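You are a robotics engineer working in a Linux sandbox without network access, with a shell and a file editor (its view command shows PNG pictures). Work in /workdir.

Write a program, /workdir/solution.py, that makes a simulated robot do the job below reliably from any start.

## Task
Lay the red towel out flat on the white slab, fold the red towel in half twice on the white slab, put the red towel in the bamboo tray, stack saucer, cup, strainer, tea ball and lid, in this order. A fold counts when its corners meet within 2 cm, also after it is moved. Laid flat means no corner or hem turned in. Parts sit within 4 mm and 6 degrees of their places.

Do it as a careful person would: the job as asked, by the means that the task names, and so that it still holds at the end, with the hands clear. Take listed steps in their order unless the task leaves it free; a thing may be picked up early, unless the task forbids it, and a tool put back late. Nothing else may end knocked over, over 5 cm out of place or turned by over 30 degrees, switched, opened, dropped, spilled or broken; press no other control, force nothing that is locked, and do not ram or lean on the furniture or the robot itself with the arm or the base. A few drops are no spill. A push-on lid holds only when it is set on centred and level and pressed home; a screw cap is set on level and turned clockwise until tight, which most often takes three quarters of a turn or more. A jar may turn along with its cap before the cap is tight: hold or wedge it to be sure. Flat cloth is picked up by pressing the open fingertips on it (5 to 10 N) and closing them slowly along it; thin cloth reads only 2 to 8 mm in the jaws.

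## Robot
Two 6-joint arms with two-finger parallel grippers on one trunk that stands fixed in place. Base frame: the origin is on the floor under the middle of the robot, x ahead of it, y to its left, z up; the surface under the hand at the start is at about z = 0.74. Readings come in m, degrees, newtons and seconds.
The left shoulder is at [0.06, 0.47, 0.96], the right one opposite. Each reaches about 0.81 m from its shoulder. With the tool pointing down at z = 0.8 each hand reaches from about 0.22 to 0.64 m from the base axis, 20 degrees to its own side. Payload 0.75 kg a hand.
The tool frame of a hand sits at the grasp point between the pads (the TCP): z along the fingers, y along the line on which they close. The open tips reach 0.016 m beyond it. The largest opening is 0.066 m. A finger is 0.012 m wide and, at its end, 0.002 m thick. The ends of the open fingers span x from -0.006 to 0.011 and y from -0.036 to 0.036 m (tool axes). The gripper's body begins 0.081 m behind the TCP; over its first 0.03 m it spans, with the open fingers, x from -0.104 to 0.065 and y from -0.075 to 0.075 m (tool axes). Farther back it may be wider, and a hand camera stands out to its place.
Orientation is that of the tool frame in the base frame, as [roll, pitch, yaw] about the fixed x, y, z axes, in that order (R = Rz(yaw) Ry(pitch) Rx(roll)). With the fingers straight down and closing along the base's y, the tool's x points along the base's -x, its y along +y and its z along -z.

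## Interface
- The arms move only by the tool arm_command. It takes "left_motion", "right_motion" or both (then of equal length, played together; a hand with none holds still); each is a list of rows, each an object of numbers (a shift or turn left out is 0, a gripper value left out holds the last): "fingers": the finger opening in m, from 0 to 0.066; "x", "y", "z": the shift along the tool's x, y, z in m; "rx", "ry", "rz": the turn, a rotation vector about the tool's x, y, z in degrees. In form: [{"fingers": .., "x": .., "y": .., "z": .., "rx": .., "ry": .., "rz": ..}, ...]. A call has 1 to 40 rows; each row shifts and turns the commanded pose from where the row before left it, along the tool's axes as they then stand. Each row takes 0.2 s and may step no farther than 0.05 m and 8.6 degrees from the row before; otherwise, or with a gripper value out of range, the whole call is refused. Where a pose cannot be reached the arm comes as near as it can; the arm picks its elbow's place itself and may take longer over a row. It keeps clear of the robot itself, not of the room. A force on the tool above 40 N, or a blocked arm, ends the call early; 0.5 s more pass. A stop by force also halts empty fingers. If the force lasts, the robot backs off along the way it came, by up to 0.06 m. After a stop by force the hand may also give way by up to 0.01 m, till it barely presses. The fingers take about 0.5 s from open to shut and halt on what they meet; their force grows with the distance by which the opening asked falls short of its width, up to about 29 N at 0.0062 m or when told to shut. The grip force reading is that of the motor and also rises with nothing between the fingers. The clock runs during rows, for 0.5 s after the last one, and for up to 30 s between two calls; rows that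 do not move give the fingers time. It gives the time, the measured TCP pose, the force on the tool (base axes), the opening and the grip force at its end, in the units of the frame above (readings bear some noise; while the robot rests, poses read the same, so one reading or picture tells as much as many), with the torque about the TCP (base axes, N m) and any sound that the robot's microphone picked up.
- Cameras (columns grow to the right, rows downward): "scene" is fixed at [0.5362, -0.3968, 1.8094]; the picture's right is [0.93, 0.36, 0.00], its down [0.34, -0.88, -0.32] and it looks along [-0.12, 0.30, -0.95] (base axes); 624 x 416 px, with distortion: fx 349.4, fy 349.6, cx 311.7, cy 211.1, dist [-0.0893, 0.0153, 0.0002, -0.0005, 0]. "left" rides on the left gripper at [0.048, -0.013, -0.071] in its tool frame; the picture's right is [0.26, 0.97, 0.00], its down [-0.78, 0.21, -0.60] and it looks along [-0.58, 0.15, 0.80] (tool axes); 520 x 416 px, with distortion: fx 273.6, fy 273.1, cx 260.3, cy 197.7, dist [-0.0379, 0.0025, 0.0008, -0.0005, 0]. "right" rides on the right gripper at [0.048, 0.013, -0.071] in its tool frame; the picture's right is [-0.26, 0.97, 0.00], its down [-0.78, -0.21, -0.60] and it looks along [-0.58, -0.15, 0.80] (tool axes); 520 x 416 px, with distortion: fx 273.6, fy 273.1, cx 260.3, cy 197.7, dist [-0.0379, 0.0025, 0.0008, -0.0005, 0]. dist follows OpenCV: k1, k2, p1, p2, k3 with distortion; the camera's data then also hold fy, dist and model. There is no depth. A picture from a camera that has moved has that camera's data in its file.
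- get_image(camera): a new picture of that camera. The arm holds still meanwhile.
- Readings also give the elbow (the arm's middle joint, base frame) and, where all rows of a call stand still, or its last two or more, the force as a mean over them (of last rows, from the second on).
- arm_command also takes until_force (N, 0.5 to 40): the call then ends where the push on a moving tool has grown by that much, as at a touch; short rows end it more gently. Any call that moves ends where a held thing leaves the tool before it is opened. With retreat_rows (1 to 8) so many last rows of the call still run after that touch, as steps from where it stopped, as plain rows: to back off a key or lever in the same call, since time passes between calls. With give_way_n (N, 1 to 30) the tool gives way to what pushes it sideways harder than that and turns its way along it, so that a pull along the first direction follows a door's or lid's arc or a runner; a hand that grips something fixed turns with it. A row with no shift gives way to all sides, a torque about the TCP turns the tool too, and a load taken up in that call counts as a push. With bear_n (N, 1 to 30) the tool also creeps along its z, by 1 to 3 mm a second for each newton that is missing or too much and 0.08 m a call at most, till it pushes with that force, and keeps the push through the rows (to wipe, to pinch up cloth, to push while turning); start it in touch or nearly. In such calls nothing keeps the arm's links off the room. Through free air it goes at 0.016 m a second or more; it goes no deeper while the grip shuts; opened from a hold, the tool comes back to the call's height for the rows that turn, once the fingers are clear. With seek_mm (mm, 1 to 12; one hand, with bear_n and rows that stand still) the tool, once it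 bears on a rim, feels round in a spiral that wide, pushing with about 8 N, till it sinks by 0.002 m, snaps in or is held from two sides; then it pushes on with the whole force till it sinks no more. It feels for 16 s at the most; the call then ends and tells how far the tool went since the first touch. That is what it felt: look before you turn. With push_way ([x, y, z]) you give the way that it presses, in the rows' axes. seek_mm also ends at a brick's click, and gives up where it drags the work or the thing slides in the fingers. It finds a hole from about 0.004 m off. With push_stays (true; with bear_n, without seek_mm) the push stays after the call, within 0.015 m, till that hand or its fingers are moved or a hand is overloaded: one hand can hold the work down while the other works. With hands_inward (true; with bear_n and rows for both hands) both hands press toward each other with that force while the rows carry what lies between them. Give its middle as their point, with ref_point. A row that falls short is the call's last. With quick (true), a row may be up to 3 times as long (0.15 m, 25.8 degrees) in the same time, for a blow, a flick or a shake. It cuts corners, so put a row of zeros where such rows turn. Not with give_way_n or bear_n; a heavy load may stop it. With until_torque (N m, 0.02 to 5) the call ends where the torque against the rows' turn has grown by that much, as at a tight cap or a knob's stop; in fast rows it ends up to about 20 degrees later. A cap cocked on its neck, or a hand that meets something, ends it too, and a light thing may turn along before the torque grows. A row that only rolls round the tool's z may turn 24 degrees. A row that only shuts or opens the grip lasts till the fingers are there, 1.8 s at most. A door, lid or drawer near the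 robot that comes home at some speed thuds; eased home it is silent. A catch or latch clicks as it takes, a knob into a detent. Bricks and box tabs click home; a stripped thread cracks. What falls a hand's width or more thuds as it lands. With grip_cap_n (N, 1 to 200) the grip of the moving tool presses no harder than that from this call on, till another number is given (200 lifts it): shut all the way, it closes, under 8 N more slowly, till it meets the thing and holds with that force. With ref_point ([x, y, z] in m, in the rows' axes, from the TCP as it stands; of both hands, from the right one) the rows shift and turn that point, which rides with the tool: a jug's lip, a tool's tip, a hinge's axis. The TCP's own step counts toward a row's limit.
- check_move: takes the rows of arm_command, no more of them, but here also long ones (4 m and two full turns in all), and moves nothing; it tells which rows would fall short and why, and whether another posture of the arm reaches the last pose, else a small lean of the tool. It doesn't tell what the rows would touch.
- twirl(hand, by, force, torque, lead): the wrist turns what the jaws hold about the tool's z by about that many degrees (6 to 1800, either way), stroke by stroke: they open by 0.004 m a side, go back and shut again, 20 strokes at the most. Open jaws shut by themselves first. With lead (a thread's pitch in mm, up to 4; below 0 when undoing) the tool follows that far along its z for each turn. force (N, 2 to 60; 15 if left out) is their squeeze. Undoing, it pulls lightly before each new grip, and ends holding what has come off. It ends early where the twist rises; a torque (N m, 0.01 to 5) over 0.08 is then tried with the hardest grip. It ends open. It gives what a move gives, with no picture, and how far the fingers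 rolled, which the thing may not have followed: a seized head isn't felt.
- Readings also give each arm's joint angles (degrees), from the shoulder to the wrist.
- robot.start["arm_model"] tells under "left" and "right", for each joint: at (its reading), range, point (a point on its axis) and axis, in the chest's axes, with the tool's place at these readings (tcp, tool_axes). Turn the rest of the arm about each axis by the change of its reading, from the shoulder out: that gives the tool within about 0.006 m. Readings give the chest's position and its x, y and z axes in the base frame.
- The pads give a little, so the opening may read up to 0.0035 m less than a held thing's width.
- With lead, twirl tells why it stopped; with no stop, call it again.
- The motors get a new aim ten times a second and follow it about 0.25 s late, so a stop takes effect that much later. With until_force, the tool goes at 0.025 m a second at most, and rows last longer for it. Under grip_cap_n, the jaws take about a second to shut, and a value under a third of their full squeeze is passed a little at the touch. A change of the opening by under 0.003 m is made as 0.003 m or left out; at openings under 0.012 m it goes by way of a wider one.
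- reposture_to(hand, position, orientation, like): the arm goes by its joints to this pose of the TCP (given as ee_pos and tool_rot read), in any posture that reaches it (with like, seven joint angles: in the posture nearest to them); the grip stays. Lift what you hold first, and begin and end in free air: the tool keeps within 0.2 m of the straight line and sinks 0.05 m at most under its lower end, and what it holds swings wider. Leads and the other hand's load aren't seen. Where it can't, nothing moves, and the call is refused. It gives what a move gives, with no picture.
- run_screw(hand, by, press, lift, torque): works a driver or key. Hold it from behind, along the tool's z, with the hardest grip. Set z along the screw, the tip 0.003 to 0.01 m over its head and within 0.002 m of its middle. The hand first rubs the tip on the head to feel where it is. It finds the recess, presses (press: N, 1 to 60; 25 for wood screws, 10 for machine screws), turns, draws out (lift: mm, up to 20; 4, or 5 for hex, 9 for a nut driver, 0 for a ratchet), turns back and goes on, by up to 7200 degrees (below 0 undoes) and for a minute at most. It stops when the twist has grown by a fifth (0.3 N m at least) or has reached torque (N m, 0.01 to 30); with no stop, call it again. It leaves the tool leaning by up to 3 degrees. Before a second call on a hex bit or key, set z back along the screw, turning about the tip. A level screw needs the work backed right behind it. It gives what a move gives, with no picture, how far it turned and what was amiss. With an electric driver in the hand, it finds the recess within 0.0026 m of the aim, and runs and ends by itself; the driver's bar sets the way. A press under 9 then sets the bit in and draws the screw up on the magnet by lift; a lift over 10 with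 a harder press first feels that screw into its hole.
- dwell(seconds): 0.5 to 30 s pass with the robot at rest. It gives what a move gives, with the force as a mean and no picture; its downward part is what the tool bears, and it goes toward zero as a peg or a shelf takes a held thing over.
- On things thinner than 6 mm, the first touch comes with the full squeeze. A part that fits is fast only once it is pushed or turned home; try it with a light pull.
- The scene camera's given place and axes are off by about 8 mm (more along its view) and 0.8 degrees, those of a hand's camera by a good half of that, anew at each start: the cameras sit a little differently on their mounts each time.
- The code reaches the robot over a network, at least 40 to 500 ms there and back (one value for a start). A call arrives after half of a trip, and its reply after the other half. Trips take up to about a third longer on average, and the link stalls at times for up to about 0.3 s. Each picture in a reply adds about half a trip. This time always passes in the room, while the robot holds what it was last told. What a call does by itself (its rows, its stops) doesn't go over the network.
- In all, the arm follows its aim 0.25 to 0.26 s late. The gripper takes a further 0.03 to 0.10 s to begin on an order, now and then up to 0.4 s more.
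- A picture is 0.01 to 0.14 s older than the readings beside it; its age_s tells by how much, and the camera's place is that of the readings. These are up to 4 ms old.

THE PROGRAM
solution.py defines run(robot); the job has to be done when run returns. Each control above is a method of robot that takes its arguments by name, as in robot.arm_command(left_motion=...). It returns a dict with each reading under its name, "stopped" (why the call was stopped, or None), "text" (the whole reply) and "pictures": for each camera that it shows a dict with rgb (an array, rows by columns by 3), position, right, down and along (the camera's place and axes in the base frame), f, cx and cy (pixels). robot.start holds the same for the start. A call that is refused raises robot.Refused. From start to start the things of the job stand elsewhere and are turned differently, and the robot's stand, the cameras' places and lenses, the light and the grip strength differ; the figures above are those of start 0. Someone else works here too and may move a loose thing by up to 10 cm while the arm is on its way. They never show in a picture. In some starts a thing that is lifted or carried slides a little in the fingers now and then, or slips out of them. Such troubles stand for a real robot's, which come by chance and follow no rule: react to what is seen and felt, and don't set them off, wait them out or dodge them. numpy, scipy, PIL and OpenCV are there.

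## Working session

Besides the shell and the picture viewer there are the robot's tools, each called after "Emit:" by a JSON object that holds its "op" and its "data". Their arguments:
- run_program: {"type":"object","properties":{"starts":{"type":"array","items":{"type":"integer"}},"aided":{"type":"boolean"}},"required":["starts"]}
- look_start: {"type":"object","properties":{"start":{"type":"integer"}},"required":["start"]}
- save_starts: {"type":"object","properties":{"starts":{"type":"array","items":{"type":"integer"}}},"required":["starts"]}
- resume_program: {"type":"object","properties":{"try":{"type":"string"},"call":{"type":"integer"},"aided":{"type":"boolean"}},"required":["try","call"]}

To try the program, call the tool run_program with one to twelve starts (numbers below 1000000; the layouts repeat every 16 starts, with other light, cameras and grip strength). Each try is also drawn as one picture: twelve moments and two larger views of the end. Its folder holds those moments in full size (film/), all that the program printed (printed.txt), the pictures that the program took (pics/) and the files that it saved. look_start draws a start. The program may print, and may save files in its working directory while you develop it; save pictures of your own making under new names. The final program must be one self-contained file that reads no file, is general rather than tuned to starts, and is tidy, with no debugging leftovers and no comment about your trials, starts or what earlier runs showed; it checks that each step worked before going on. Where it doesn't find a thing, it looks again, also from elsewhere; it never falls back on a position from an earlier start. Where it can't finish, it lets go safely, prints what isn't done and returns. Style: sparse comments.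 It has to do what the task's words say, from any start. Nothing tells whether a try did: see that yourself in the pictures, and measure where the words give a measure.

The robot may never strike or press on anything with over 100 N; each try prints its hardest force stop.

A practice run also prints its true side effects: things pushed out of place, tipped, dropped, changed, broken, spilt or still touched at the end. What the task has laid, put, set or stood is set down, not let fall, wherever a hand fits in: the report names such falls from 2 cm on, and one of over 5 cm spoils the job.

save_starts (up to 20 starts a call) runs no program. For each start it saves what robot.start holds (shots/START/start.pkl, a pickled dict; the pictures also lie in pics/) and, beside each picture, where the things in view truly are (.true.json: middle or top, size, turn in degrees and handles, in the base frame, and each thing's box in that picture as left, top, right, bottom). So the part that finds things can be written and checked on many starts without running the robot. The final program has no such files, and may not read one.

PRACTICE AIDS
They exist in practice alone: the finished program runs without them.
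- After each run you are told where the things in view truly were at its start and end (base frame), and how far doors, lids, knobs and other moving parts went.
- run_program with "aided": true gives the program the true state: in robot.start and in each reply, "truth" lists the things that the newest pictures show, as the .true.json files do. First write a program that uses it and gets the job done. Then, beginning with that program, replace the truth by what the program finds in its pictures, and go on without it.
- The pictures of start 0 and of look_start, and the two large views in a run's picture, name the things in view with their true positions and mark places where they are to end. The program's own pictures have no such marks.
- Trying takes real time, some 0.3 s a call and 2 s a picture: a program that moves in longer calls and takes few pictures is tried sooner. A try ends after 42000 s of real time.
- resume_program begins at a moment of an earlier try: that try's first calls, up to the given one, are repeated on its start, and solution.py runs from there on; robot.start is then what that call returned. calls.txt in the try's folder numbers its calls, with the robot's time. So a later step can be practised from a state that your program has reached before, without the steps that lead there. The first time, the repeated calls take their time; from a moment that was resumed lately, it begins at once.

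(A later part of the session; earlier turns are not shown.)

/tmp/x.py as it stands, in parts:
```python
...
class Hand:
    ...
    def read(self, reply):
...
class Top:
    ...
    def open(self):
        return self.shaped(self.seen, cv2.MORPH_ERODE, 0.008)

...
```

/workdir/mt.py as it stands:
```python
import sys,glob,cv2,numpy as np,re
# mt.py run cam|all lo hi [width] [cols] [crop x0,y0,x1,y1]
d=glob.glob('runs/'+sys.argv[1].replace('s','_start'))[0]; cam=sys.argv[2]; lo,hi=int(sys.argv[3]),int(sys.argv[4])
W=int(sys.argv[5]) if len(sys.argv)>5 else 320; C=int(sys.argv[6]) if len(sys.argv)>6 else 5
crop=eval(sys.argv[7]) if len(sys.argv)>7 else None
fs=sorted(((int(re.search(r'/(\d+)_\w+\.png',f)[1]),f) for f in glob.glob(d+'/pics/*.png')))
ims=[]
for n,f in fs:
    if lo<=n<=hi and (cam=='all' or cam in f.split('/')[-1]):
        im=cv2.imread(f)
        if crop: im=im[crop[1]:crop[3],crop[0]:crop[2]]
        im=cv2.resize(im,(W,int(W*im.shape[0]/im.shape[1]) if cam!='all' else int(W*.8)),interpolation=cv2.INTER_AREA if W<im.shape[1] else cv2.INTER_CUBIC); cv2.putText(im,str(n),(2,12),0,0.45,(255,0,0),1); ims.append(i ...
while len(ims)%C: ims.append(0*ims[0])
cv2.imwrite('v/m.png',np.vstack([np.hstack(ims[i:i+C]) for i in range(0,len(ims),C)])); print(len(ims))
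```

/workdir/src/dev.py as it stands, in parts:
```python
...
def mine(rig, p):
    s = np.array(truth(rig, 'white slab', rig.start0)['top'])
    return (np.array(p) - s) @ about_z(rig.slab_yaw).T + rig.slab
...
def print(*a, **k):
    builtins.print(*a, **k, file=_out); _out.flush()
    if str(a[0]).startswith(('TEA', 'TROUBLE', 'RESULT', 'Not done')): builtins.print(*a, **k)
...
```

View /workdir/v/m.png

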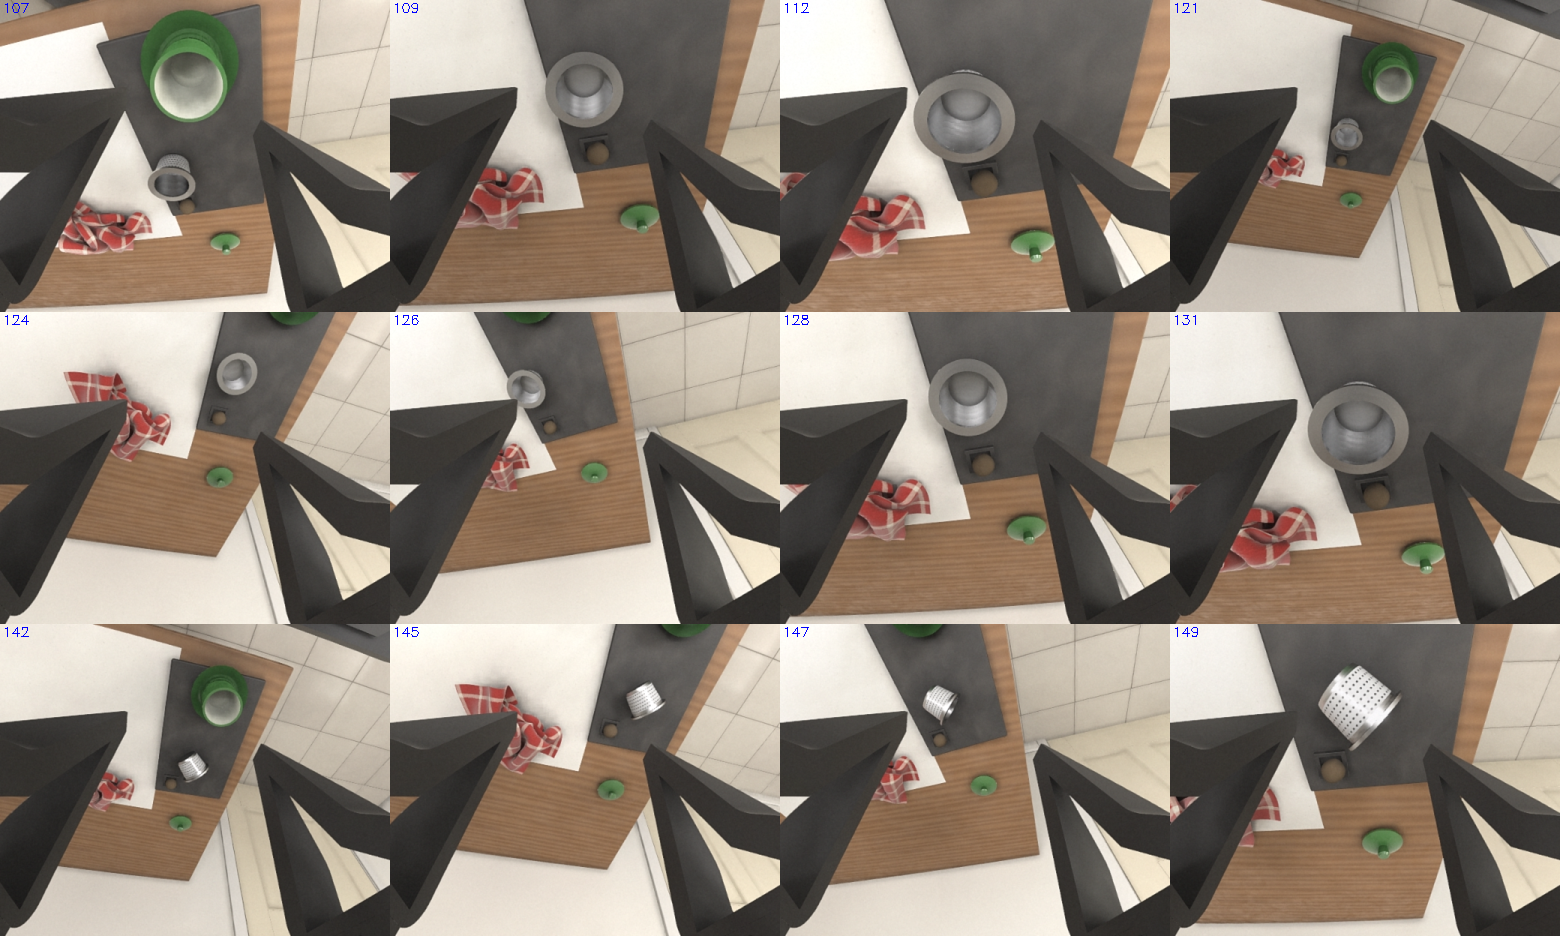

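```bash
cd /workdir && python3 - <<'E'
import glob,re,collections
n=collections.Counter(); s=collections.Counter()
for f in sorted(glob.glob('runs/1[5-9]*/mine.txt')):
    part=None; last=''
    for l in open(f):
        m=re.match(r'(cup|strainer|tea ball|lid) [\d.]+$',l.strip())
        if m: part=m[1]
        if 'at grip' in l: n[part]+=1; last=l.strip(); k=0
        if 'SLIP' in l: s[part]+=1; print(f[5:-9],part,last,'|',l.strip())
print(n,s)
E
grep -n "def go" -A42 src/base.py; grep -n "def fingers" -A14 src/base.py
```

```text
151_start2 None  | SLIP [(0.0, array([ 0.3355, -0.1214,  0.7871]))]
157_start7 None  | SLIP [(0.0006, array([0.5026, 0.1618, 1.0093]))]
158_start13 None  | SLIP [(0.0007, array([0.3262, 0.1412, 1.2246]))]
161_start32 strainer at grip [ 0.6 -1.2 -1. ] tilt 3 gap 0.0622 9.9 | SLIP 0.0492 [0.6384 0.3181 0.8041]
161_start38 None  | SLIP [(0.003, array([0.5753, 0.0944, 1.0628])), (0.0, array([ 0.5709, -0.1907,  1.0662]))]
161_start38 tea ball at grip [ 0.3 -2.   3.5] tilt 0 gap 0.0243 7.6 | SLIP 0.0 [0.4549 0.3682 0.7856]
165_start46 strainer at grip [-0.4  0.8 -0.9] tilt 30 gap 0.0623 9.8 | SLIP 0.0487 [0.708  0.2267 0.8015]
165_start48 strainer at grip [ 0.2 -0.8  1.5] tilt 3 gap 0.0623 12.2 | SLIP 0.0371 [0.6411 0.3168 0.8085]
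165_start49 strainer at grip [-0.2  1.4 -1.9] tilt 0 gap 0.0603 11.9 | SLIP 0.0359 [0.4162 0.2594 0.8154]
165_start55 None  | SLIP [(0.0005, array([0.2626, 0.1431, 1.2283]))]
166_start61 None  | SLIP [(0.0, array([0.5767, 0.1475, 1.0718])), (0.0015, array([ 0.5788, -0.1375,  1.0693]))]
166_start66 strainer at grip [-0.5  0.2 -0.8] tilt 0 gap 0.0621 9.7 | SLIP 0.044 [0.4324 0.3055 0.8184]
166_start71 cup at grip [-0.8 -0.9 -1.4] tilt 18 gap 0.0602 19.9 | SLIP 0.0003 [0.3612 0.4329 0.9004]
172_start72 None  | SLIP [(0.0007, array([0.5634, 0.0797, 1.0052]))]
172_start78 None  | SLIP [(0.0, array([0.5232, 0.1599, 1.0077])), (0.002, array([ 0.5243, -0.2456,  1.0101]))]
173_start84 cup at grip [-0.9 -0.6  0.1] tilt 0 gap 0.0588 20.0 | SLIP 0.0237 [0.3015 0.3624 0.8339]
174_start95 cup at grip [-0.7 -0.2  0.1] tilt 0 gap 0.0588 19.8 | SLIP 0.0115 [0.395  0.2928 0.8682]
174_start97 None  | SLIP [(0.0024, array([0.5186, 0.105 , 1.0657])), (0.0007, array([ 0.5175, -0.1764,  1.0699]))]
181_start120 None  | SLIP [(0.0, array([ 0.3264, -0.1344,  1.2258]))]
193_start216 strainer at grip [0.9 0.1 0.8] tilt 0 gap 0.0624 9.5 | SLIP 0.0504 [0.5487 0.2119 0.879 ]
194_start212 strainer at grip [ 0.7 -0.2  0. ] tilt 0 gap 0.062 9.9 | SLIP 0.0454 [0.4348 0.3128 0.8168]
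194_start212 strainer at grip [ 0.8  0.1 -0.2] tilt 0 gap 0.062 10.1 | SLIP 0.036 [0.4345 0.3131 0.8232]
Counter({'tea ball': 141, 'cup': 92, 'strainer': 76, 'lid': 67}) Counter({None: 10, 'strainer': 8, 'cup': 3, 'tea ball': 1})
157:    def goal(self):
158-        return self.forward(self.aim + self.offset)
159-
160-    def bearing(self, p):
161-        return heading(np.asarray(p)[:2] - self.shoulder[:2])
162-
163-    def reaches(self, tip, R, spare=0.0):
164-        q = self.inverse(np.asarray(tip, float), R, EASY)
165-        return bool(np.all(q > LOW + np.radians(spare)) and np.all(q < HIGH - np.radians(spare)))
166-
167-    def tilt_for(self, tip, yaw, wish=0.0):
168-        """The tilt nearest to wish with which tip is reached with ease, or None."""
169-        tilts = sorted(np.arange(-45.0, 80.0), key=lambda t: abs(t - wish))
170-        return next((t for t in tilts if self.reaches(tip, tool(yaw, t), 4)), None)
171-
172-    def lean(self, tip, yaw=None, wish=0.0):
173-        yaw = self.bearing(tip) if yaw is None else yaw
174-        tilt = self.tilt_for(tip, yaw, wish)
175-        if tilt is None:
176-            raise Trouble(f'the {self.name} hand does not reach {np.round(tip, 2)}')
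177-        return tool(yaw, tilt)
178-
179-    def ease(self, tip, R, spare=4.0):
180-        """R, leant toward or away from the shoulder by as little as the reach needs."""
181-        axis = np.cross(direction(self.bearing(tip)), UP)
182-        for tilt in sorted(np.radians(np.arange(-60.0, 80.0, 2)), key=abs):
183-            if self.reaches(tip, turned(tilt * axis) @ R, spare):
184-                return turned(tilt * axis) @ R
185-        raise Trouble(f'the {self.name} hand does not reach {np.round(tip, 2)}')
186-
187-    def balls(self, tip, R, gap=OPEN):
188-        """Centres and radii of balls that fill the hand and the forearm."""
189-        fingers = [(x, s * (gap / 2 + y), z, r) for s in (-1, 1) for x, y, z, r in FINGER_BALLS]
190-        own = np.array(BODY_BALLS + fingers + [(0.05, -0.013 * self.side, -0.073, 0.017)])
191-        elbow, wrist, tcp, _ = self.links(self.inverse(np.asarray(tip, float), R, EASY))
192-        return np.r_[tcp + own[:, :3] @ R.T, np.linspace(wrist, elbow, 7)], np.r_[own[:, 3], [0.035] * 7]
193-
194-
195-def space(a, b):
196-    """Least distance between two sets of balls."""
197-    return float((np.linalg.norm(a[0][:, None] - b[0], axis=2) - a[1][:, None] - b[1]).min())
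198-
199-
--
248:    def go(self, goals, step=0.03, turn=6.0, rest=0, press=0.0, slant=0.0, **options):
249-        """goals: hand -> (tip, rotation, opening) or a list of such; None keeps a value. The hands move together."""
250-        goals = {h: g if isinstance(g, list) else [g] for h, g in goals.items()}
251-        tracks = {h: [] for h in goals}
252-        now = {h: h.goal for h in goals}
253-        for k in range(len(next(iter(goals.values())))):
254-            legs, n = {}, 1
255-            for h, g in goals.items():
256-                tip, R, opening = (tuple(g[k]) + (None, None))[:3]
257-                tip, R = now[h][0] if tip is None else np.asarray(tip, float), now[h][1] if R is None else R
258-                legs[h] = (*now[h], tip, turn_between(now[h][1], R), opening)
259-                n = max(n, np.linalg.norm(tip - now[h][0]) / step, np.degrees(np.linalg.norm(legs[h][3])) / turn)
260-                now[h] = (tip, R)
261-            n = int(np.ceil(n - 1e-6))
262-            for h, (a, Ra, b, w, opening) in legs.items():
263-                for i in range(1, n + 1):
264-                    near, tip = (tracks[h][-1][0] if tracks[h] else h.aim) + h.offset, a + (b - a) * i / n
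265-                    q = h.inverse(tip, h.ease(tip, Ra @ turned(w * i / n), 0), near)
266-                    tracks[h].append((q - h.offset, opening))
267-        if press:
268-            tracks, options['free'] = {h: [(h.pushing(q, press * (slant - UP)), opening) for q, opening in t] for h, t in tracks.items()}, False
269-        return self.send({h: t + [t[-1]] * rest for h, t in tracks.items()}, **options)
270-
271-    def settle(self, hands, within=0.0015, tries=3, height=None):
272-        """Repeats the last aim till the fingertips are there, within that much aside and that height."""
273-        for _ in range(tries):
274-            off = [h for h in hands if dist(h.tip, h.goal[0]) > within or abs(h.tip[2] - h.goal[0][2]) > (height or within)]
275-            if off:
276-                self.send({h: [(h.aim, None)] * 2 for h in off}, gain=0.5)
277-
278-    def fingers(self, hands, opening, **options):
279-        """Moves only the fingers, and waits till they stand."""
280-        for _ in range(6):
281-            before = [h.gap for h in hands]
282-            self.command(**{h.name + '_motion': [{'fingers': float(opening)}] for h in hands}, **options)
283-            if all(abs(h.gap - gap) < 0.0004 or abs(h.gap - opening) < 0.001 for h, gap in zip(hands, before)):
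284-                break
285-
286-    def picture(self, camera):
287-        return self.robot.get_image(camera=camera)['pictures'][camera]
288-
289-    def look(self, hand=None):
290-        return self.place(View(self.picture(hand.name if hand else 'scene'), hand))
278:    def fingers(self, hands, opening, **options):
279-        """Moves only the fingers, and waits till they stand."""
280-        for _ in range(6):
281-            before = [h.gap for h in hands]
282-            self.command(**{h.name + '_motion': [{'fingers': float(opening)}] for h in hands}, **options)
283-            if all(abs(h.gap - gap) < 0.0004 or abs(h.gap - opening) < 0.001 for h, gap in zip(hands, before)):
284-                break
285-
286-    def picture(self, camera):
287-        return self.robot.get_image(camera=camera)['pictures'][camera]
288-
289-    def look(self, hand=None):
290-        return self.place(View(self.picture(hand.name if hand else 'scene'), hand))
291-
292-    def place(self, view):
```

```bash
cd /workdir && python3 - <<'E'
import glob,re,collections
for f in sorted(glob.glob('runs/1[5-9]*/mine.txt')):
    part=None
    for l in open(f):
        m=re.match(r'(cup|strainer|tea ball|lid) [\d.]+$',l.strip())
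        if m: part=m[1]
        if 'in hand' in l: print(f[5:-9],part,l.strip()[8:130])
E
sed -n 84,100p runs/194_start212/calls.txt | tr '\n' ';'; grep -n "0.0628" old/*.py | cut -c1-200 | head
```

```text
161_start33 lid [ 0.8 -2.9  4.2] [-0.7  5.6 -0.3] [0.65 0.8 ] 0.0156 T[1.8 2.1 4.4] t5
161_start36 lid [-0.5  1.9  1.8] [-0.  -0.1 -0. ] [0.65 0.75] 0.0156 T[1.1 1.9 0.2] t3
161_start37 cup [-1.3  1.4  0.2] [ 1.1 -1.3 -0. ] [0.71 0.88] 0.0609 T[-0.8  1.4  1.6] t1
161_start37 lid [1.6 1.6 2.6] [-4.7  0.1 -0.3] [0.49 0.67] 0.0159 T[1.9 0.8 0.5] t3
161_start38 cup [-3.4  2.5  3.6] [ 3.2 -2.6 -0.1] [0.62 0.93] 0.0585 T[-1.1  0.1  1.4] t3
161_start39 lid [-0.8 -0.4  1.6] [-0. -0.  0.] [0.48 0.37] 0.0154 T[0.7 0.2 0.9] t5
161_start39 lid [-1.   0.1  1.9] [0. 0. 0.] [0.51 0.56] 0.0154 T[0.7 1.  1.6] t7
161_start43 lid [1.9 2.  6.1] [-4.8 -3.6 -0.4] [0.47 0.64] 0.0154 T[0.6 0.9 0.9] t5
165_start44 lid [-2.4  1.   4. ] [ 0.1 -0.   0. ] [0.53 0.25] 0.0153 T[ 2.2  0.2 -0.3] t1
165_start47 lid [ 1.4 -2.1  0.9] [0.1 0.1 0. ] [0.83 0.84] 0.0154 T[ 0.1 -1.3 -1.8] t4
165_start49 cup [-0.8  5.3  4. ] [ 2.7 -4.6 -0.2] [0.3  0.48] 0.0584 T[1.2 4.1 1.5] t2
165_start49 cup [ 4.1 -0.4 -0.4] [ 0.1 -0.  -0. ] [0.27 0.41] 0.0584 T[ 4.1 -0.  -3.7] t3
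165_start49 lid [ 0.4 -2.2  2.6] [-0.9  5.1 -0.3] [0.63 0.79] 0.0155 T[0.5 2.4 3.6] t3
165_start50 lid [ 0.6 -0.3  2.4] [-2.9  3.4 -0.2] [0.62 0.88] 0.0152 T[ 0.9 -0.5  0.5] t3
165_start51 lid [ 2.8 -0.3  0.1] [-0.1  0.1 -0. ] [0.76 0.72] 0.0159 T[-0.4 -1.   0.2] t4
165_start52 lid [ 7.3 -1.5  2.7] [-3.9 -1.5 -0.3] [0.22 0.9 ] 0.0156 T[ 1.1 -0.4  0. ] t3
165_start53 lid [1.7 1.2 1.7] [-2.7 -1.1 -0.1] [0.44 0.65] 0.0159 T[ 1.7  0.6 -1.8] t2
165_start54 lid [1.7 0.7 3.4] [-4.8 -0.4 -0.3] [0.66 0.82] 0.0154 T[1.7 0.9 1.2] t4
166_start59 lid [ 5.2 -0.5 -0.4] [-0.  0. -0.] [0.58 0.71] 0.0155 T[ 4.1  1.2 -3.1] t6
166_start59 lid [1.1 1.  5.3] [-8.5 -2.4 -0.6] [0.54 0.75] 0.0155 T[1.2 0.9 1.7] t5
166_start60 lid [ 3.6 -1.6  1. ] [-0.1  0.  -0. ] [0.7  0.74] 0.0156 T[ 1.5  1.  -1.8] t0
166_start62 lid [ 0.3 -0.4  2. ] [-1.3  3.1 -0.1] [0.7  0.92] 0.0152 T[ 0.2  0.  -0.2] t2
166_start65 lid [ 1.6 -3.1  3.5] [-0.6  5.7 -0.3] [0.69 0.87] 0.0157 T[1.1 2.1 4.2] t4
172_start69 lid [1.1 1.4 2. ] [-2.8 -1.9 -0.2] [0.58 0.76] 0.0158 T[ 0.9  0.2 -1.2] t3
172_start75 lid [4.8 0.2 3.7] [-5.  -2.1 -0.4] [0.56 0.72] 0.0155 T[2.8 1.3 1.7] t5
173_start80 cup [-1.7  1.5 -1.3] [ 0.1 -0.1 -0. ] [0.82 0.87] 0.0587 T[ 0.2 -0.9  0.5] t1
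173_start81 lid [ 1.2 -2.6  3.1] [-0.9  5.3 -0.3] [0.66 0.9 ] 0.0153 T[1.3 2.3 3.4] t4
173_start83 lid [-0.1 -0.9 -0.4] [ 0.1  0.3 -0. ] [0.5  0.64] 0.0161 T[-0.6 -0.   1.5] t5
174_start100 lid [ 5.4 -0.5  3.8] [-4.7 -0.7 -0.3] [0.66 0.83] 0.0156 T[ 0.7 -0.2  1.2] t3
174_start101 lid [-1.4  2.9  1.9] [-0.  -2.9 -0. ] [0.53 0.85] 0.0158 T[ 1.   0.4 -1.2] t2
174_start93 lid [-2.7  1.   0.6] [-0. -0. -0.] [0.77 0.77] 0.0153 T[-1.5 -1.7 -2.1] t2
174_start93 lid [0.4 0.1 0.7] [ 2.2 -0.4 -0.1] [0.7  0.85] 0.0153 T[ 1.6 -1.1 -0. ] t0
174_start95 lid [ 1.2 -1.9  2.4] [ 0.   0.1 -0. ] [0.71 0.81] 0.0154 T[-1.  -1.  -1.7] t4
174_start96 lid [ 0.5 -0.7  2.7] [-0.9  6.2 -0.3] [0.6  0.81] 0.0154 T[0.1 0.8 1.7] t3
188_start129 lid [-0.1  0.   0.6] [ 0.1  0.  -0. ] [0.55 0.66] 0.0155 T[ 0.1 -1.1  0.5] t4
193_start209 cup [-2.4  0.5  0.8] [ 2.1 -0.3 -0. ] [0.75 0.92] 0.0589 T[-0.4  0.4  4.3] t0
193_start209 lid [ 1.1 -2.5  2.1] [-0.2  4.4 -0.2] [0.69 0.91] 0.0154 T[1.3 1.6 3.3] t4
193_start212 lid [3.4 0.6 4.2] [-4.1 -1.9 -0.3] [0.68 0.83] 0.0156 T[ 0.3 -0.   0.9] t4
193_start216 lid [ 0.5 -0.1  1.5] [-2.2  0.4 -0. ] [0.69 0.85] 0.0155 T[ 0.6  1.  -1. ] t2
193_start219 lid [4.5 0.4 3.1] [-4.1 -2.6 -0.3] [0.62 0.84] 0.0155 T[ 2.  -0.3  1.2] t4
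193_start220 lid [ 2.  -0.7  1.4] [0.1 0.1 0. ] [0.68 0.64] 0.0154 T[2.  0.4 0.1] t7
193_start221 cup [-0.5 -0.4  0.4] [ 1.1  0.  -0. ] [0.61 0.77] 0.0602 T[-0.3 -0.3  2. ] t0
193_start221 lid [ 2.1 -0.2  0.7] [0.1 0.1 0. ] [0.49 0.47] 0.0158 T[0.7 0.5 2.3] t2
193_start221 lid [2.5 0.  0.6] [ 0.1  0.  -0. ] [0.75 0.77] 0.0158 T[ 2.  -0.3  0.9] t1
194_start209 cup [-2.6  0.1  1.3] [ 2.4 -0.  -0. ] [0.73 0.89] 0.0589 T[-2.3  0.1  3.8] t0
194_start209 cup [-3.   0.7  1.1] [ 2.7 -0.7 -0.1] [0.76 0.94] 0.0589 T[-1.7 -0.   4.5] t1
194_start209 cup [-2.6  0.7  1.1] [ 2.2 -0.6 -0.1] [0.75 0.94] 0.0589 T[-1.4  0.9  4.5] t1
194_start209 lid [-0.9 -1.8  3.5] [-0.5  5.5 -0.3] [0.67 0.97] 0.0154 T[0.8 0.9 3.1] t5
194_start220 lid [ 3.4 -1.6  0.5] [0.1 0.  0. ] [0.81 0.73] 0.0156 T[ 2.2 -0.3 -1.7] t3
194_start221 lid [ 1.  -0.6  0.8] [-3.1  1.4 -0.2] [0.52 0.8 ] 0.0156 T[-0.2 -0.5 -0. ] t2
84 118.0 s arm_command;85 118.9 s arm_command;86 120.6 s arm_command;87 122.1 s arm_command;88 122.3 s get_image;89 124.9 s arm_command;90 125.1 s get_image;91 127.1 s arm_command;92 127.3 s get_image;93 129.1 s arm_command;94 130.6 s arm_command;95 131.7 s arm_command;96 133.0 s arm_command;97 133.9 s arm_command;98 135.9 s arm_command;99 139.6 s arm_command;100 139.8 s get_image;old/final_v1.py:1594:    strainer = Part('strainer', 0.0314, 0.043, [(0.0314, 0.043, 0.002, 0), (0.0231, 0.043, 0, 0)], (0.0628, 0.042, 0.006, 12), cup, 0.0255)
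old/final_v2.py:1614:    strainer = Part('strainer', 0.0314, 0.043, [(0.0314, 0.043, 0.002, 0), (0.0231, 0.043, 0, 0)], (0.0628, 0.042, 0.006, 12), cup, 0.0255)
```

```bash
cd /workdir && cat > solution.py <<'E'
import numpy as np
def run(robot):
    open('/workdir/dog.txt').read()
    def show(tag):
        r = robot.get_image(camera='left')
        t = [x for x in r['truth'] if 'strainer' in str(x.get('name'))] if isinstance(r['truth'], list) else r['truth']
        print(tag, t and {k: v for k, v in t[0].items() if k in ('centre', 'tilt')})
    show('gripped')
    for k in range(7):
        r = robot.arm_command(left_motion=[{'z': -0.01}])
        print(r['left_ee_pos'], r['left_finger_gap'], r['left_grip_force'], r['stopped'])
        show(k)
E
```

```text
(no output)
```

Emit:
{"op": "resume_program", "data": {"try": "194_start212", "call": 114, "aided": true}}

```text
start 212: the program ran to its end; ended at 169 s after 15 calls; force stops 0; side effects: none; picture: runs/195_start212/film.png
truly, at the start (base frame, m): red towel middle [0.569, 0.129, 0.764], its own corners [[0.626, 0.22, 0.741], [0.52, 0.125, 0.741], [0.514, 0.022, 0.741], [0.688, 0.154, 0.741]], 22% lying open; white slab top [0.448, 0.03, 0.74], turned -90.0 degrees; towel tray top [0.437, -0.258, 0.746], turned -76.0 degrees; green saucer middle [0.302, 0.361, 0.757], turned 94.0 degrees; green tea cup middle [0.408, 0.405, 0.783], turned -88.0 degrees; tea strainer middle [0.439, 0.311, 0.771], turned -88.0 degrees; pressed tea ball middle [0.526, 0.315, 0.762], turned -89.0 degrees; green cup lid middle [0.678, 0.369, 0.756], turned -109.0 degrees; tea board middle [0.412, 0.358, 0.747], turned -88.0 degrees; bamboo tray middle [0.437, -0.258, 0.751], turned -76.0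 degrees
truly, at the end (base frame, m): red towel middle [0.569, 0.129, 0.764], its own corners [[0.626, 0.22, 0.741], [0.52, 0.125, 0.741], [0.514, 0.022, 0.741], [0.688, 0.154, 0.741]], 22% lying open; white slab top [0.448, 0.03, 0.74], turned -90.0 degrees; towel tray top [0.437, -0.258, 0.746], turned -76.0 degrees; green saucer middle [0.302, 0.361, 0.757], turned 94.0 degrees; green tea cup middle [0.304, 0.36, 0.788], turned -100.0 degrees; tea strainer middle [0.473, 0.321, 0.776], turned -49.0 degrees; pressed tea ball middle [0.526, 0.315, 0.762], turned -89.0 degrees; green cup lid middle [0.678, 0.369, 0.756], turned -109.0 degrees; tea board middle [0.412, 0.358, 0.747], turned -88.0 degrees; bamboo tray middle [0.437, -0.258, 0.751], turned -76.0 degrees
gripped {'centre': [0.436, 0.311, 0.772], 'tilt': 0}
[0.4372, 0.3091, 0.8027] 0.062 10.0 None
0 {'centre': [0.433, 0.312, 0.772], 'tilt': 0}
[0.4356, 0.3097, 0.8117] 0.062 9.9 None
1 {'centre': [0.431, 0.313, 0.781], 'tilt': 1}
[0.4357, 0.3098, 0.822] 0.062 10.0 None
2 {'centre': [0.432, 0.313, 0.791], 'tilt': 1}
[0.4356, 0.3099, 0.8328] 0.0592 0.5 None
3 {'centre': [0.459, 0.335, 0.776], 'tilt': 76}
[0.4362, 0.3098, 0.8349] 0.0396 0.1 stopped in row 1 (left hand): the held thing left the tool; the commanded pose is now the measured one
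4 {'centre': [0.473, 0.321, 0.776], 'tilt': 77}
[0.4331, 0.3108, 0.8374] 0.0224 0.0 None
5 {'centre': [0.473, 0.321, 0.776], 'tilt': 77}
[0.433, 0.3104, 0.8476] 0.0 0.1 None
6 {'centre': [0.473, 0.321, 0.776], 'tilt': 77}
```

```bash
cd /workdir && cat > solution.py <<'E'
import numpy as np
def run(robot):
    open('/workdir/dog.txt').read()
    def show(tag):
        r = robot.get_image(camera='left')
        t = [x for x in r['truth'] if 'strainer' in str(x.get('name'))] if isinstance(r['truth'], list) else r['truth']
        print(tag, t and {k: v for k, v in t[0].items() if k in ('centre', 'tilt')})
    robot.arm_command(left_motion=[{'fingers': 0}], grip_cap_n=4)
    for k in range(5):
        r = robot.arm_command(left_motion=[{'z': -0.01}]*2)
        print(r['left_ee_pos'], r['left_finger_gap'], r['left_grip_force'], r['stopped'])
        show(k)
E
```

```text
(no output)
```

Emit:
{"op": "resume_program", "data": {"try": "194_start212", "call": 114, "aided": true}}

```text
start 212: the program ran to its end; ended at 169 s after 11 calls; force stops 0; side effects: none; picture: runs/196_start212/film.png
truly, at the start (base frame, m): red towel middle [0.569, 0.129, 0.764], its own corners [[0.626, 0.22, 0.741], [0.52, 0.125, 0.741], [0.514, 0.022, 0.741], [0.688, 0.154, 0.741]], 22% lying open; white slab top [0.448, 0.03, 0.74], turned -90.0 degrees; towel tray top [0.437, -0.258, 0.746], turned -76.0 degrees; green saucer middle [0.302, 0.361, 0.757], turned 94.0 degrees; green tea cup middle [0.408, 0.405, 0.783], turned -88.0 degrees; tea strainer middle [0.439, 0.311, 0.771], turned -88.0 degrees; pressed tea ball middle [0.526, 0.315, 0.762], turned -89.0 degrees; green cup lid middle [0.678, 0.369, 0.756], turned -109.0 degrees; tea board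 middle [0.412, 0.358, 0.747], turned -88.0 degrees; bamboo tray middle [0.437, -0.258, 0.751], turned -76.0 degrees
truly, at the end (base frame, m): red towel middle [0.569, 0.129, 0.764], its own corners [[0.626, 0.22, 0.741], [0.52, 0.125, 0.741], [0.514, 0.022, 0.741], [0.688, 0.154, 0.741]], 22% lying open; white slab top [0.448, 0.03, 0.74], turned -90.0 degrees; towel tray top [0.437, -0.258, 0.746], turned -76.0 degrees; green saucer middle [0.302, 0.361, 0.757], turned 94.0 degrees; green tea cup middle [0.304, 0.36, 0.788], turned -100.0 degrees; tea strainer middle [0.453, 0.257, 0.772], turned 176.0 degrees; pressed tea ball middle [0.526, 0.315, 0.762], turned -89.0 degrees; green cup lid middle [0.678, 0.369, 0.756], turned -109.0 degrees; tea board middle [0.412, 0.358, 0.747], turned -88.0 degrees; bamboo tray middle [0.437, -0.258, 0.751], turned -76.0 degrees
[0.4367, 0.3097, 0.8116] 0.0622 4.2 None
0 {'centre': [0.432, 0.313, 0.781], 'tilt': 2}
[0.4369, 0.3097, 0.8326] 0.0626 0.1 None
1 {'centre': [0.404, 0.266, 0.774], 'tilt': 98}
[0.4376, 0.3096, 0.8362] 0.0422 0.1 stopped in row 1 (left hand): the held thing left the tool; the commanded pose is now the measured one
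2 {'centre': [0.453, 0.257, 0.772], 'tilt': 91}
[0.4342, 0.3111, 0.8473] 0.0192 0.0 None
3 {'centre': [0.453, 0.257, 0.772], 'tilt': 91}
[0.4349, 0.3106, 0.8669] 0.0 18.0 None
4 {'centre': [0.453, 0.257, 0.772], 'tilt': 91}
```

```bash
cd /workdir && cp old/final_v2.py solution.py && sed -n 32,200p src/parts.py; grep -n "^def tool" -A8 src/base.py; grep -n "^class View" -A62 src/cam.py; cat mk.sh; grep -n "^def keep" -A22 src/dev.py; ls -t src | head -5; cat src/e65.py
```

```text
def greenness(rgb):
    r, g, b = np.moveaxis(rgb, -1, 0)
    return (g - np.maximum(r, b)) / (g + 0.1)


def likeness(top, part):
    """How much the surroundings of each point look like this part from above, and how much of them is seen."""
    def mean(image, inner, outer):
        r = np.hypot(*np.mgrid[-32:33, -32:33]) * top.step
        kernel = ((r >= inner) & (r <= outer)).astype(np.float32)
        total, area = (cv2.filter2D((m * top.seen).astype(np.float32), -1, kernel / kernel.sum(), borderType=cv2.BORDER_CONSTANT) for m in (image, 1))
        return np.maximum(total, 0) / np.maximum(area, 0.2)

    rgb = cv2.GaussianBlur(top.rgb, (0, 0), 0.6)
    green, light = np.clip(greenness(rgb) / 0.1, 0, 1), rgb.max(2)
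    grey = np.clip((0.25 - np.ptp(rgb, axis=2) / (light + 0.05)) / 0.1, 0, 1)
    slopes = [cv2.Sobel(np.log(rgb + 0.1), -1, *k) for k in ((1, 0), (0, 1))]
    edge = np.clip(np.sqrt(np.sum(np.square(slopes), (0, 3))) / 1.2, 0, 1)
    r = part.radius
    if part is CUP:
        score = mean(green, 0.027, 0.031) * mean((1 - green) * np.clip(light / 0.4, 0, 1), 0, 0.024)
    elif part is STRAINER:
        score = mean(grey, 0, r - 0.002) * mean(edge, r - 0.002, r + 0.002) * (1 - 0.8 * mean(edge, r + 0.007, r + 0.012)) * mean(edge, 0.012, 0.025) ** 0.5
    elif part is BALL:
        brown = np.clip(((rgb[..., 0] - rgb[..., 2]) / (light + 0.05) - 0.12) / 0.12, 0, 1) * (1 - green)
        score = mean(brown, 0, r - 0.002) * mean(edge, r - 0.002, r + 0.002) ** 0.5 * (1 - mean(np.clip(light / 0.8, 0, 1), r + 0.003, r + 0.012)) \
            * (1 - 0.7 * mean(brown, r + 0.003, r + 0.012))
    else:
        score = mean(green, 0, r - 0.002) - mean(green, r + 0.003, r + 0.01)
    return score, mean(1, 0, r) * cv2.blur(top.seen.astype(np.float32), (int(2 * r / top.step),) * 2) ** 2


def spot(views, part, centre, feet, taken=(), half=0.3):
    """The likeliest place of this part's foot, clear of the taken (place, radius), and its score."""
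    best = (None, 0.0)
    for z in feet:
        tops = [Top(v, at(centre, z + part.rings[0, 1]), half, 0.002) for v in views]
        scores, weights = np.array([likeness(top, part) for top in tops]).swapaxes(0, 1)
        score = (scores * weights).sum(0) / (weights.sum(0) + 0.1)
        places = tops[0].places(np.stack(np.meshgrid(*[np.arange(len(score))] * 2), -1))
        for p, r in taken:
            score[np.linalg.norm(places[..., :2] - p[:2], axis=2) < 0.8 * (r + part.radius)] = 0
        if score.max() > best[1]:
            best = (at(places.reshape(-1, 3)[score.argmax()], z), float(score.max()))
    return best


def upright(axis):
    """The least turn that takes z to axis."""
    normal = np.cross(UP, axis)
    return turned(unit(normal) * np.arctan2(np.linalg.norm(normal), axis[2]))


def ring_pixels(view, part, foot, axis, wider=0.0):
    """Where the rings show, for one foot or many."""
    toward = view.p - np.reshape(foot, (-1, 3)).mean(0)
    if part is BALL:
        return view.pixels((foot + part.rings[0, 1] * UP)[..., None, :] + (part.rings[0, 0] + wider) * ROUND @ upright(unit(toward - part.rings[0, 1] * UP)).T)
    out = ROUND @ upright(axis).T
    points = [(r + wider) * out + (z - thick * (out @ toward > r))[:, None] * axis for r, z, thick, _ in part.rings]
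    return view.pixels(foot[..., None, :] + np.concatenate(points))


def fit_rings(views, part, foot, axis=UP, reach=0.012, rise=0.003, lean=1.0):
    """Foot and axis for which the rings lie on edges, and the share of them that does (nan if they are out of sight).

    reach, rise and lean (degrees) tell how far off the first guess may be."""
    kinds = np.repeat(part.rings[:, 3], 60)

    def pose(z):
        return foot + z[:3] * [reach, reach, rise], turned(upright(axis) @ [*z[3:] * np.radians(lean), 0]) @ axis

    def strength(image, pixels, normals):
        step = sample(image, pixels - normals) - sample(image, pixels + normals)
        return np.where(kinds, np.maximum(2 * kinds * step[..., 3], 0), np.linalg.norm(step[..., :3], axis=-1))

    def normals_at(view, z):
        pixels = ring_pixels(view, part, *pose(z))
        along = (np.roll(pixels.reshape(-1, 60, 2), 1, 1) - np.roll(pixels.reshape(-1, 60, 2), -1, 1)).reshape(-1, 2)
        normals = along[:, ::-1] * [1, -1] / (np.linalg.norm(along, axis=1)[:, None] + 1e-9)
        return pixels, normals * np.sign(np.sum(normals * (ring_pixels(view, part, *pose(z), 0.001) - pixels), 1))[:, None]

    def shown(view, pixels):
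        return view.within(pixels, 3) & (sample(view.clear, pixels) > 0)

    images = []
    for view in views:
        rgb = cv2.GaussianBlur(view.rgb.astype(np.float32), (0, 0), 1.2) / view.white
        images.append(np.dstack([np.log(rgb + 0.1), greenness(rgb)]))
    pixel = min(np.linalg.norm(foot + part.height * UP - v.p) / v.f for v in views)
    steps = np.linspace(-1, 1, 2 * int(reach / pixel / 2) + 3)
    grid = np.array([(x, y, 0) for x in steps for y in steps])
    votes = np.zeros(len(grid))
    for view, image in zip(views, images):
        pixels = ring_pixels(view, part, foot + grid * reach, axis)
        votes += (np.sqrt(np.minimum(strength(image, pixels, 2 * normals_at(view, np.zeros(5))[1]), 0.8)) * shown(view, pixels)).sum(1)
    z = np.r_[grid[votes.argmax()], 0, 0]
    for gate in (8, 5, 4) if part is BALL else (8, 5, 3, 2):
        found = []
        for view, image in zip(views, images):
            pixels, normals = normals_at(view, z)
            offsets = np.arange(-gate, gate + 0.1, 0.5)
            profile = strength(image, pixels + offsets[:, None, None] * normals, normals)
            k = np.clip(np.argmax(profile * (1 - 0.4 * (offsets[:, None] / gate) ** 2), 0), 1, len(offsets) - 2)
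            before, peak, after = (profile[k + d, np.arange(len(k))] for d in (-1, 0, 1))
            shift = np.clip(0.5 * (before - after) / np.minimum(before - 2 * peak + after, -1e-6), -2, 2)
            edges = pixels + (offsets[k] + 0.5 * shift)[:, None] * normals
            seen = shown(view, pixels + gate * normals) & shown(view, pixels - gate * normals)
            found.append((view, edges, normals, seen, seen & (peak > 0.05) & (np.abs(shift) < 2)))

        def misses(z):
            return np.concatenate([np.sum((ring_pixels(view, part, *pose(z)) - edges) * normals, 1)[keep] for view, edges, normals, _, keep in found])

        if sum(f[3][:60].sum() for f in found) < 12:
            return foot, axis, np.nan
        if not any(f[4].any() for f in found):
            return foot, axis, 0.0
        z = robust_fit(misses, z, max(gate / 3, 1.0), 3)
    on = [keep & (np.abs(np.sum((ring_pixels(view, part, *pose(z)) - edges) * normals, 1)) < 0.65 * gate) for view, edges, normals, _, keep in found]
    seen = np.sum([f[3] for f in found], 0).reshape(-1, 60).sum(1)
    weights = np.array([3, 1])[:len(seen)]
    return *pose(z), float(np.sum(on, 0).reshape(-1, 60).sum(1) @ weights / (seen @ weights))


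def measure(views, part, guess, levels, reach=0.012):
    """Foot, axis and support of a part near guess: level at one of these heights, the likeliest first, or leaning on something."""
    fits = [(*fit[:2], fit[2] - 0.04 * (k > 0)) for k, z in enumerate(levels) for fit in [fit_rings(views, part, at(guess, z), UP, reach, 0.0004, 0.4)]]
    if part is not BALL and not part.placed and not any(fit[2] > (0.85 if part is LID else 0.7) for fit in fits):
        axes = [UP] + [turned(0.3 * direction(a)) @ UP for a in range(0, 360, 60)]
        fits += [(*fit[:2], fit[2] - 0.1) for axis in axes for fit in [fit_rings(views, part, guess + 0.003 * UP, axis, reach, 0.005, 8.0)]]
    return max(fits, key=lambda fit: np.nan_to_num(fit[2]))


def on_board(view, foot):
    top = Top(view, foot, 0.035, 0.002)
    r, _, b = np.moveaxis(top.rgb, -1, 0)
    ring = foot + np.concatenate([0.022 * ROUND, 0.03 * ROUND])
    return top.value((r < 0.6) & (r - b < 0.2 * r + 0.01) & top.seen, ring).sum() > 0.4 * top.value(top.seen, ring).sum()


def ball_in(view, floor):
    """The tea ball's foot on the strainer's floor, or None."""
    top = Top(view, floor + BALL.rings[0, 1] * UP, 0.025, 0.0005)
    r, _, b = np.moveaxis(cv2.GaussianBlur(top.rgb, (0, 0), 1.5), -1, 0)
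    brown = (r - b) / (r + 0.05)
    if top.value(brown, floor + 0.003 * ROUND).mean() < 0.065:
        return None
    spots = floor + np.concatenate([k * ROUND for k in np.arange(0, 0.008, 0.0005)])
    inner, outer = (top.value(brown, spots[:, None] + k * ROUND) for k in (0.012, 0.0145))
    return spots[np.argmax(np.sqrt(np.maximum(inner - outer, 0)).mean(1))]
80:def tool(yaw, tilt=0.0, spin=0.0):
81-    """Fingers down, leaning by tilt toward the heading yaw and closing across it, then spun about their own axis."""
82-    return about_z(np.radians(yaw)) @ about_y(np.radians(180 - tilt)) @ about_z(np.radians(spin))
83-
84-
85-# ---------------------------------------------------------------- arms
86-
87-class Hand:
88-    """Poses are those of the fingertips' middle; joint vectors are in radians, without the offsets the motors don't see."""
5:class View:
6-    """A picture with the place and axes that its camera really had."""
7-
8-    def __init__(self, picture, hand=None):
9-        self.rgb, self.hand = picture['rgb'], hand
10-        self.K = np.array([[picture['f'], 0, picture['cx']], [0, picture.get('fy', picture['f']), picture['cy']], [0, 0, 1.0]])
11-        self.lens = np.array(picture.get('dist', np.zeros(5)), float)
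12-        u, _, v = np.linalg.svd(np.array([picture['right'], picture['down'], picture['along']], float).T)
13-        self.p, self.R = np.array(picture['position'], float), u @ v
14-        self.f = self.K[0, 0]
15-
16-    def pixels(self, points):
17-        c = (np.asarray(points, float) - self.p) @ self.R
18-        depth = np.where(c[..., 2] > 1e-3, c[..., 2], np.nan)
19-        x, y = c[..., 0] / depth, c[..., 1] / depth
20-        k1, k2, p1, p2, k3 = self.lens
21-        r = x * x + y * y
22-        r = np.where(r < 2.5, r, np.nan)
23-        s = 1 + r * (k1 + r * (k2 + r * k3))
24-        u, v = x * s + 2 * p1 * x * y + p2 * (r + 2 * x * x), y * s + p1 * (r + 2 * y * y) + 2 * p2 * x * y
25-        return np.nan_to_num(np.stack([u * self.K[0, 0] + self.K[0, 2], v * self.K[1, 1] + self.K[1, 2]], -1), nan=-1e4)
26-
27-    def sights(self, pixels):
28-        """Lines of sight in the camera's own axes."""
29-        pixels = np.asarray(pixels, float).reshape(-1, 1, 2)
30-        if not len(pixels):
31-            return np.zeros((0, 3))
32-        stop = (cv2.TERM_CRITERIA_COUNT, 20, 0)
33-        flat = cv2.undistortPointsIter(pixels, self.K, self.lens, None, None, stop).reshape(-1, 2)
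34-        return np.c_[flat, np.ones(len(flat))]
35-
36-    def on_plane(self, pixels, z):
37-        rays = self.sights(pixels) @ self.R.T
38-        return self.p + rays * ((z - self.p[2]) / np.minimum(rays[:, 2], -1e-3))[:, None]
39-
40-    def within(self, pixels, margin=2):
41-        h, w = self.rgb.shape[:2]
42-        return np.all((pixels >= margin) & (pixels <= np.array([w, h]) - 1 - margin), -1)
43-
44-
45-def sample(image, pixels):
46-    pixels = np.asarray(pixels, float)
47-    if image.ndim == 3:
48-        return np.stack([sample(image[..., k], pixels) for k in range(image.shape[2])], -1)
49-    return ndimage.map_coordinates(image, [pixels[..., 1], pixels[..., 0]], order=1, mode='nearest')
50-
51-
52-def edge_points(image, least):
53-    """Sub-pixel edge points of a smooth one-channel image, with normals toward the brighter side."""
54-    gx, gy = cv2.Sobel(image, cv2.CV_32F, 1, 0) / 8, cv2.Sobel(image, cv2.CV_32F, 0, 1) / 8
55-    size = np.hypot(gx, gy)
56-    ys, xs = np.nonzero(size[4:-4, 4:-4] > least)
57-    ys, xs = ys + 4, xs + 4
58-    points, mid = np.c_[xs, ys].astype(float), size[ys, xs]
59-    normals = np.c_[gx[ys, xs], gy[ys, xs]] / mid[:, None]
60-    back, front = sample(size, points - normals), sample(size, points + normals)
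61-    crest = (mid >= back) & (mid > front)
62-    shift = 0.5 * (back - front) / np.minimum(back - 2 * mid + front, -1e-6)
63-    return (points + shift[:, None] * normals)[crest], normals[crest]
64-
65-
66-def bamboo(rgb):
67-    r, g, b = np.moveaxis(rgb, -1, 0)
#!/bin/bash
cd /workdir; f=""; for n in "$@"; do f="$f src/$n.py"; done; cat $f > solution.py; python3 -m py_compile solution.py && date
57:def keep(rig):
58-    return dict(border=rig.border, table=rig.table, slab=rig.slab, slab_yaw=rig.slab_yaw, scene=rig.scene, hands={h.name: (h.offset, h.shift, h.mount, getattr(h, "fingers", None)) for h in rig.hands},
59-                white={h.name if h else 'scene': w for h, w in rig.white.items()})
60-def resume(rig, run):
61-    if len(run) == 3:
62-        import glob
63-        key = lambda st: np.round(st['pictures']['scene']['position'] if 'scene' in st.get('pictures', {}) else rig.robot.get_image(camera='scene')['pictures']['scene']['position'], 4).tolist()
64-        me = key({})
65-        run = next(d.split('/')[-2] for d in glob.glob(f'/workdir/runs/{run}_start*/log.pkl') if key(pickle.load(open(d, 'rb'))['start0']) == me)
66-    S = pickle.load(open(f'/workdir/runs/{run}/log.pkl', 'rb'))
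67-    rig.start0 = S.get('start0', S['start']); S = S['state']
68-    rig.table, rig.slab, rig.slab_yaw, rig.scene = S['table'], S['slab'], S['slab_yaw'], S['scene']
69-    rig.white = {None: S['white']['scene']}; rig.border = S.get('border') or rig.slab[1] + 0.24
70-    for h in rig.hands:
71-        h.offset, h.shift, h.mount, h.fingers = S['hands'][h.name]; rig.white[h] = S['white'][h.name]
72-
73-def run(robot):
74-    dog = threading.Timer(float(open('/workdir/dog.txt').read()), lambda: (save(start=robot.start, start0=rig.start0, state=keep(rig)), os._exit(3))); dog.daemon = True; dog.start()
75-    rig = Rig(robot); rig.start0 = robot.start
76-    try: job(rig)
77-    except Trouble as e: print('TROUBLE', e)
78-    finally: save(start=robot.start, start0=rig.start0, state=keep(rig))
79-
tea.py
parts.py
e66.py
flat.py
towel.py

def job(rig):
    V.update(variant())
    resume(rig, '181')
    arm = np.array([0.12, -0.064, 0]); c = at([0.35, min(-0.01, rig.border - 0.2)], rig.table) - about_z(np.radians(-172)) @ arm
    ridge = Ridge(rig, c + about_z(np.radians(-112)) @ arm, -112.0, {})
    park(rig)
    rig.leeway = 0.02
    ridge = even_out(rig, ridge)
    pat(rig, folded(rig, stand_back(rig, 0.005), PACKET, ridge.yaw), 0.004)
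    if V.get('stow'):
        try:
            pat(rig, stow(rig, ridge), 0.01)
        except Slip: failed(rig)
```

```bash
cd /workdir && python3 mt.py 194s212 left 40 48 520 3 && cp v/m.png v/a.png && python3 mt.py 194s212 left 142 147 520 3 && python3 -c "
import cv2,numpy as np
cv2.imwrite('v/m.png',np.vstack([cv2.imread('v/a.png')[:416],cv2.imread('v/m.png')]))"; cat runs/194_start212/pics/149_left.json | head -c 600; ls runs/194_start212 runs/194_start212/pics | tail -12
```

```text
6
3
{"position": [0.3956, 0.3523, 0.9373], "right": [0.0743, 0.997, 0.02], "down": [0.7904, -0.0711, 0.6084], "along": [0.6081, -0.0294, -0.7933], "f": 273.6, "cx": 260.3, "cy": 197.7, "fy": 273.1, "dist": [-0.0379, 0.0025, 0.0008, -0.0005, 0], "model": "radial", "age_s": 0.028}156_left.json
156_left.png
159_left.json
159_left.png
161_left.json
161_left.png
163_left.json
163_left.png
166_left.json
166_left.png
168_left.json
168_left.png
```

View /workdir/v/m.png

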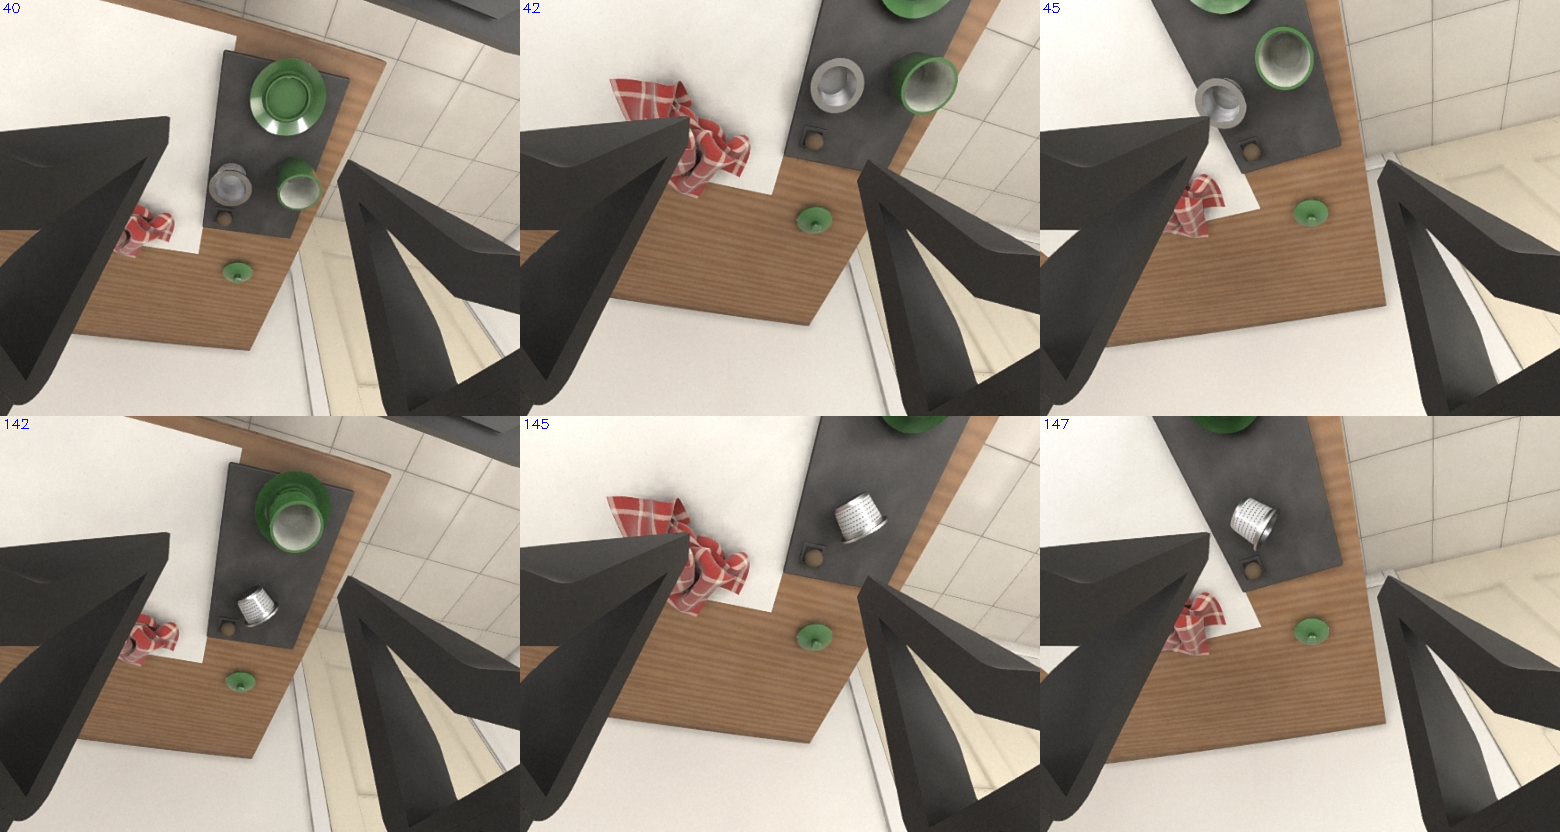

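```bash
cd /workdir && cat > solution.py <<'E'
import numpy as np
def run(robot):
    open('/workdir/dog.txt').read()
    def show(tag):
        r = robot.get_image(camera='left')
        t = [x for x in r['truth'] if 'strainer' in str(x.get('name'))] if isinstance(r['truth'], list) else r['truth']
        print(tag, t and {k: v for k, v in t[0].items() if k in ('centre', 'tilt')})
    print(robot.start['left_finger_gap'])
    r = robot.arm_command(left_motion=[{'z': 0.005}]*2)
    r = robot.arm_command(left_motion=[{'fingers': 0}], grip_cap_n=12)
    r = robot.arm_command(left_motion=[{'fingers': 0}], grip_cap_n=12)
    print(r['left_ee_pos'], r['left_finger_gap'], r['left_grip_force'], r['stopped'])
    for k in range(5):
        r = robot.arm_command(left_motion=[{'z': -0.01}]*2)
        print(r['left_ee_pos'], r['left_finger_gap'], r['left_grip_force'], r['stopped'])
        show(k)
E
```

```text
(no output)
```

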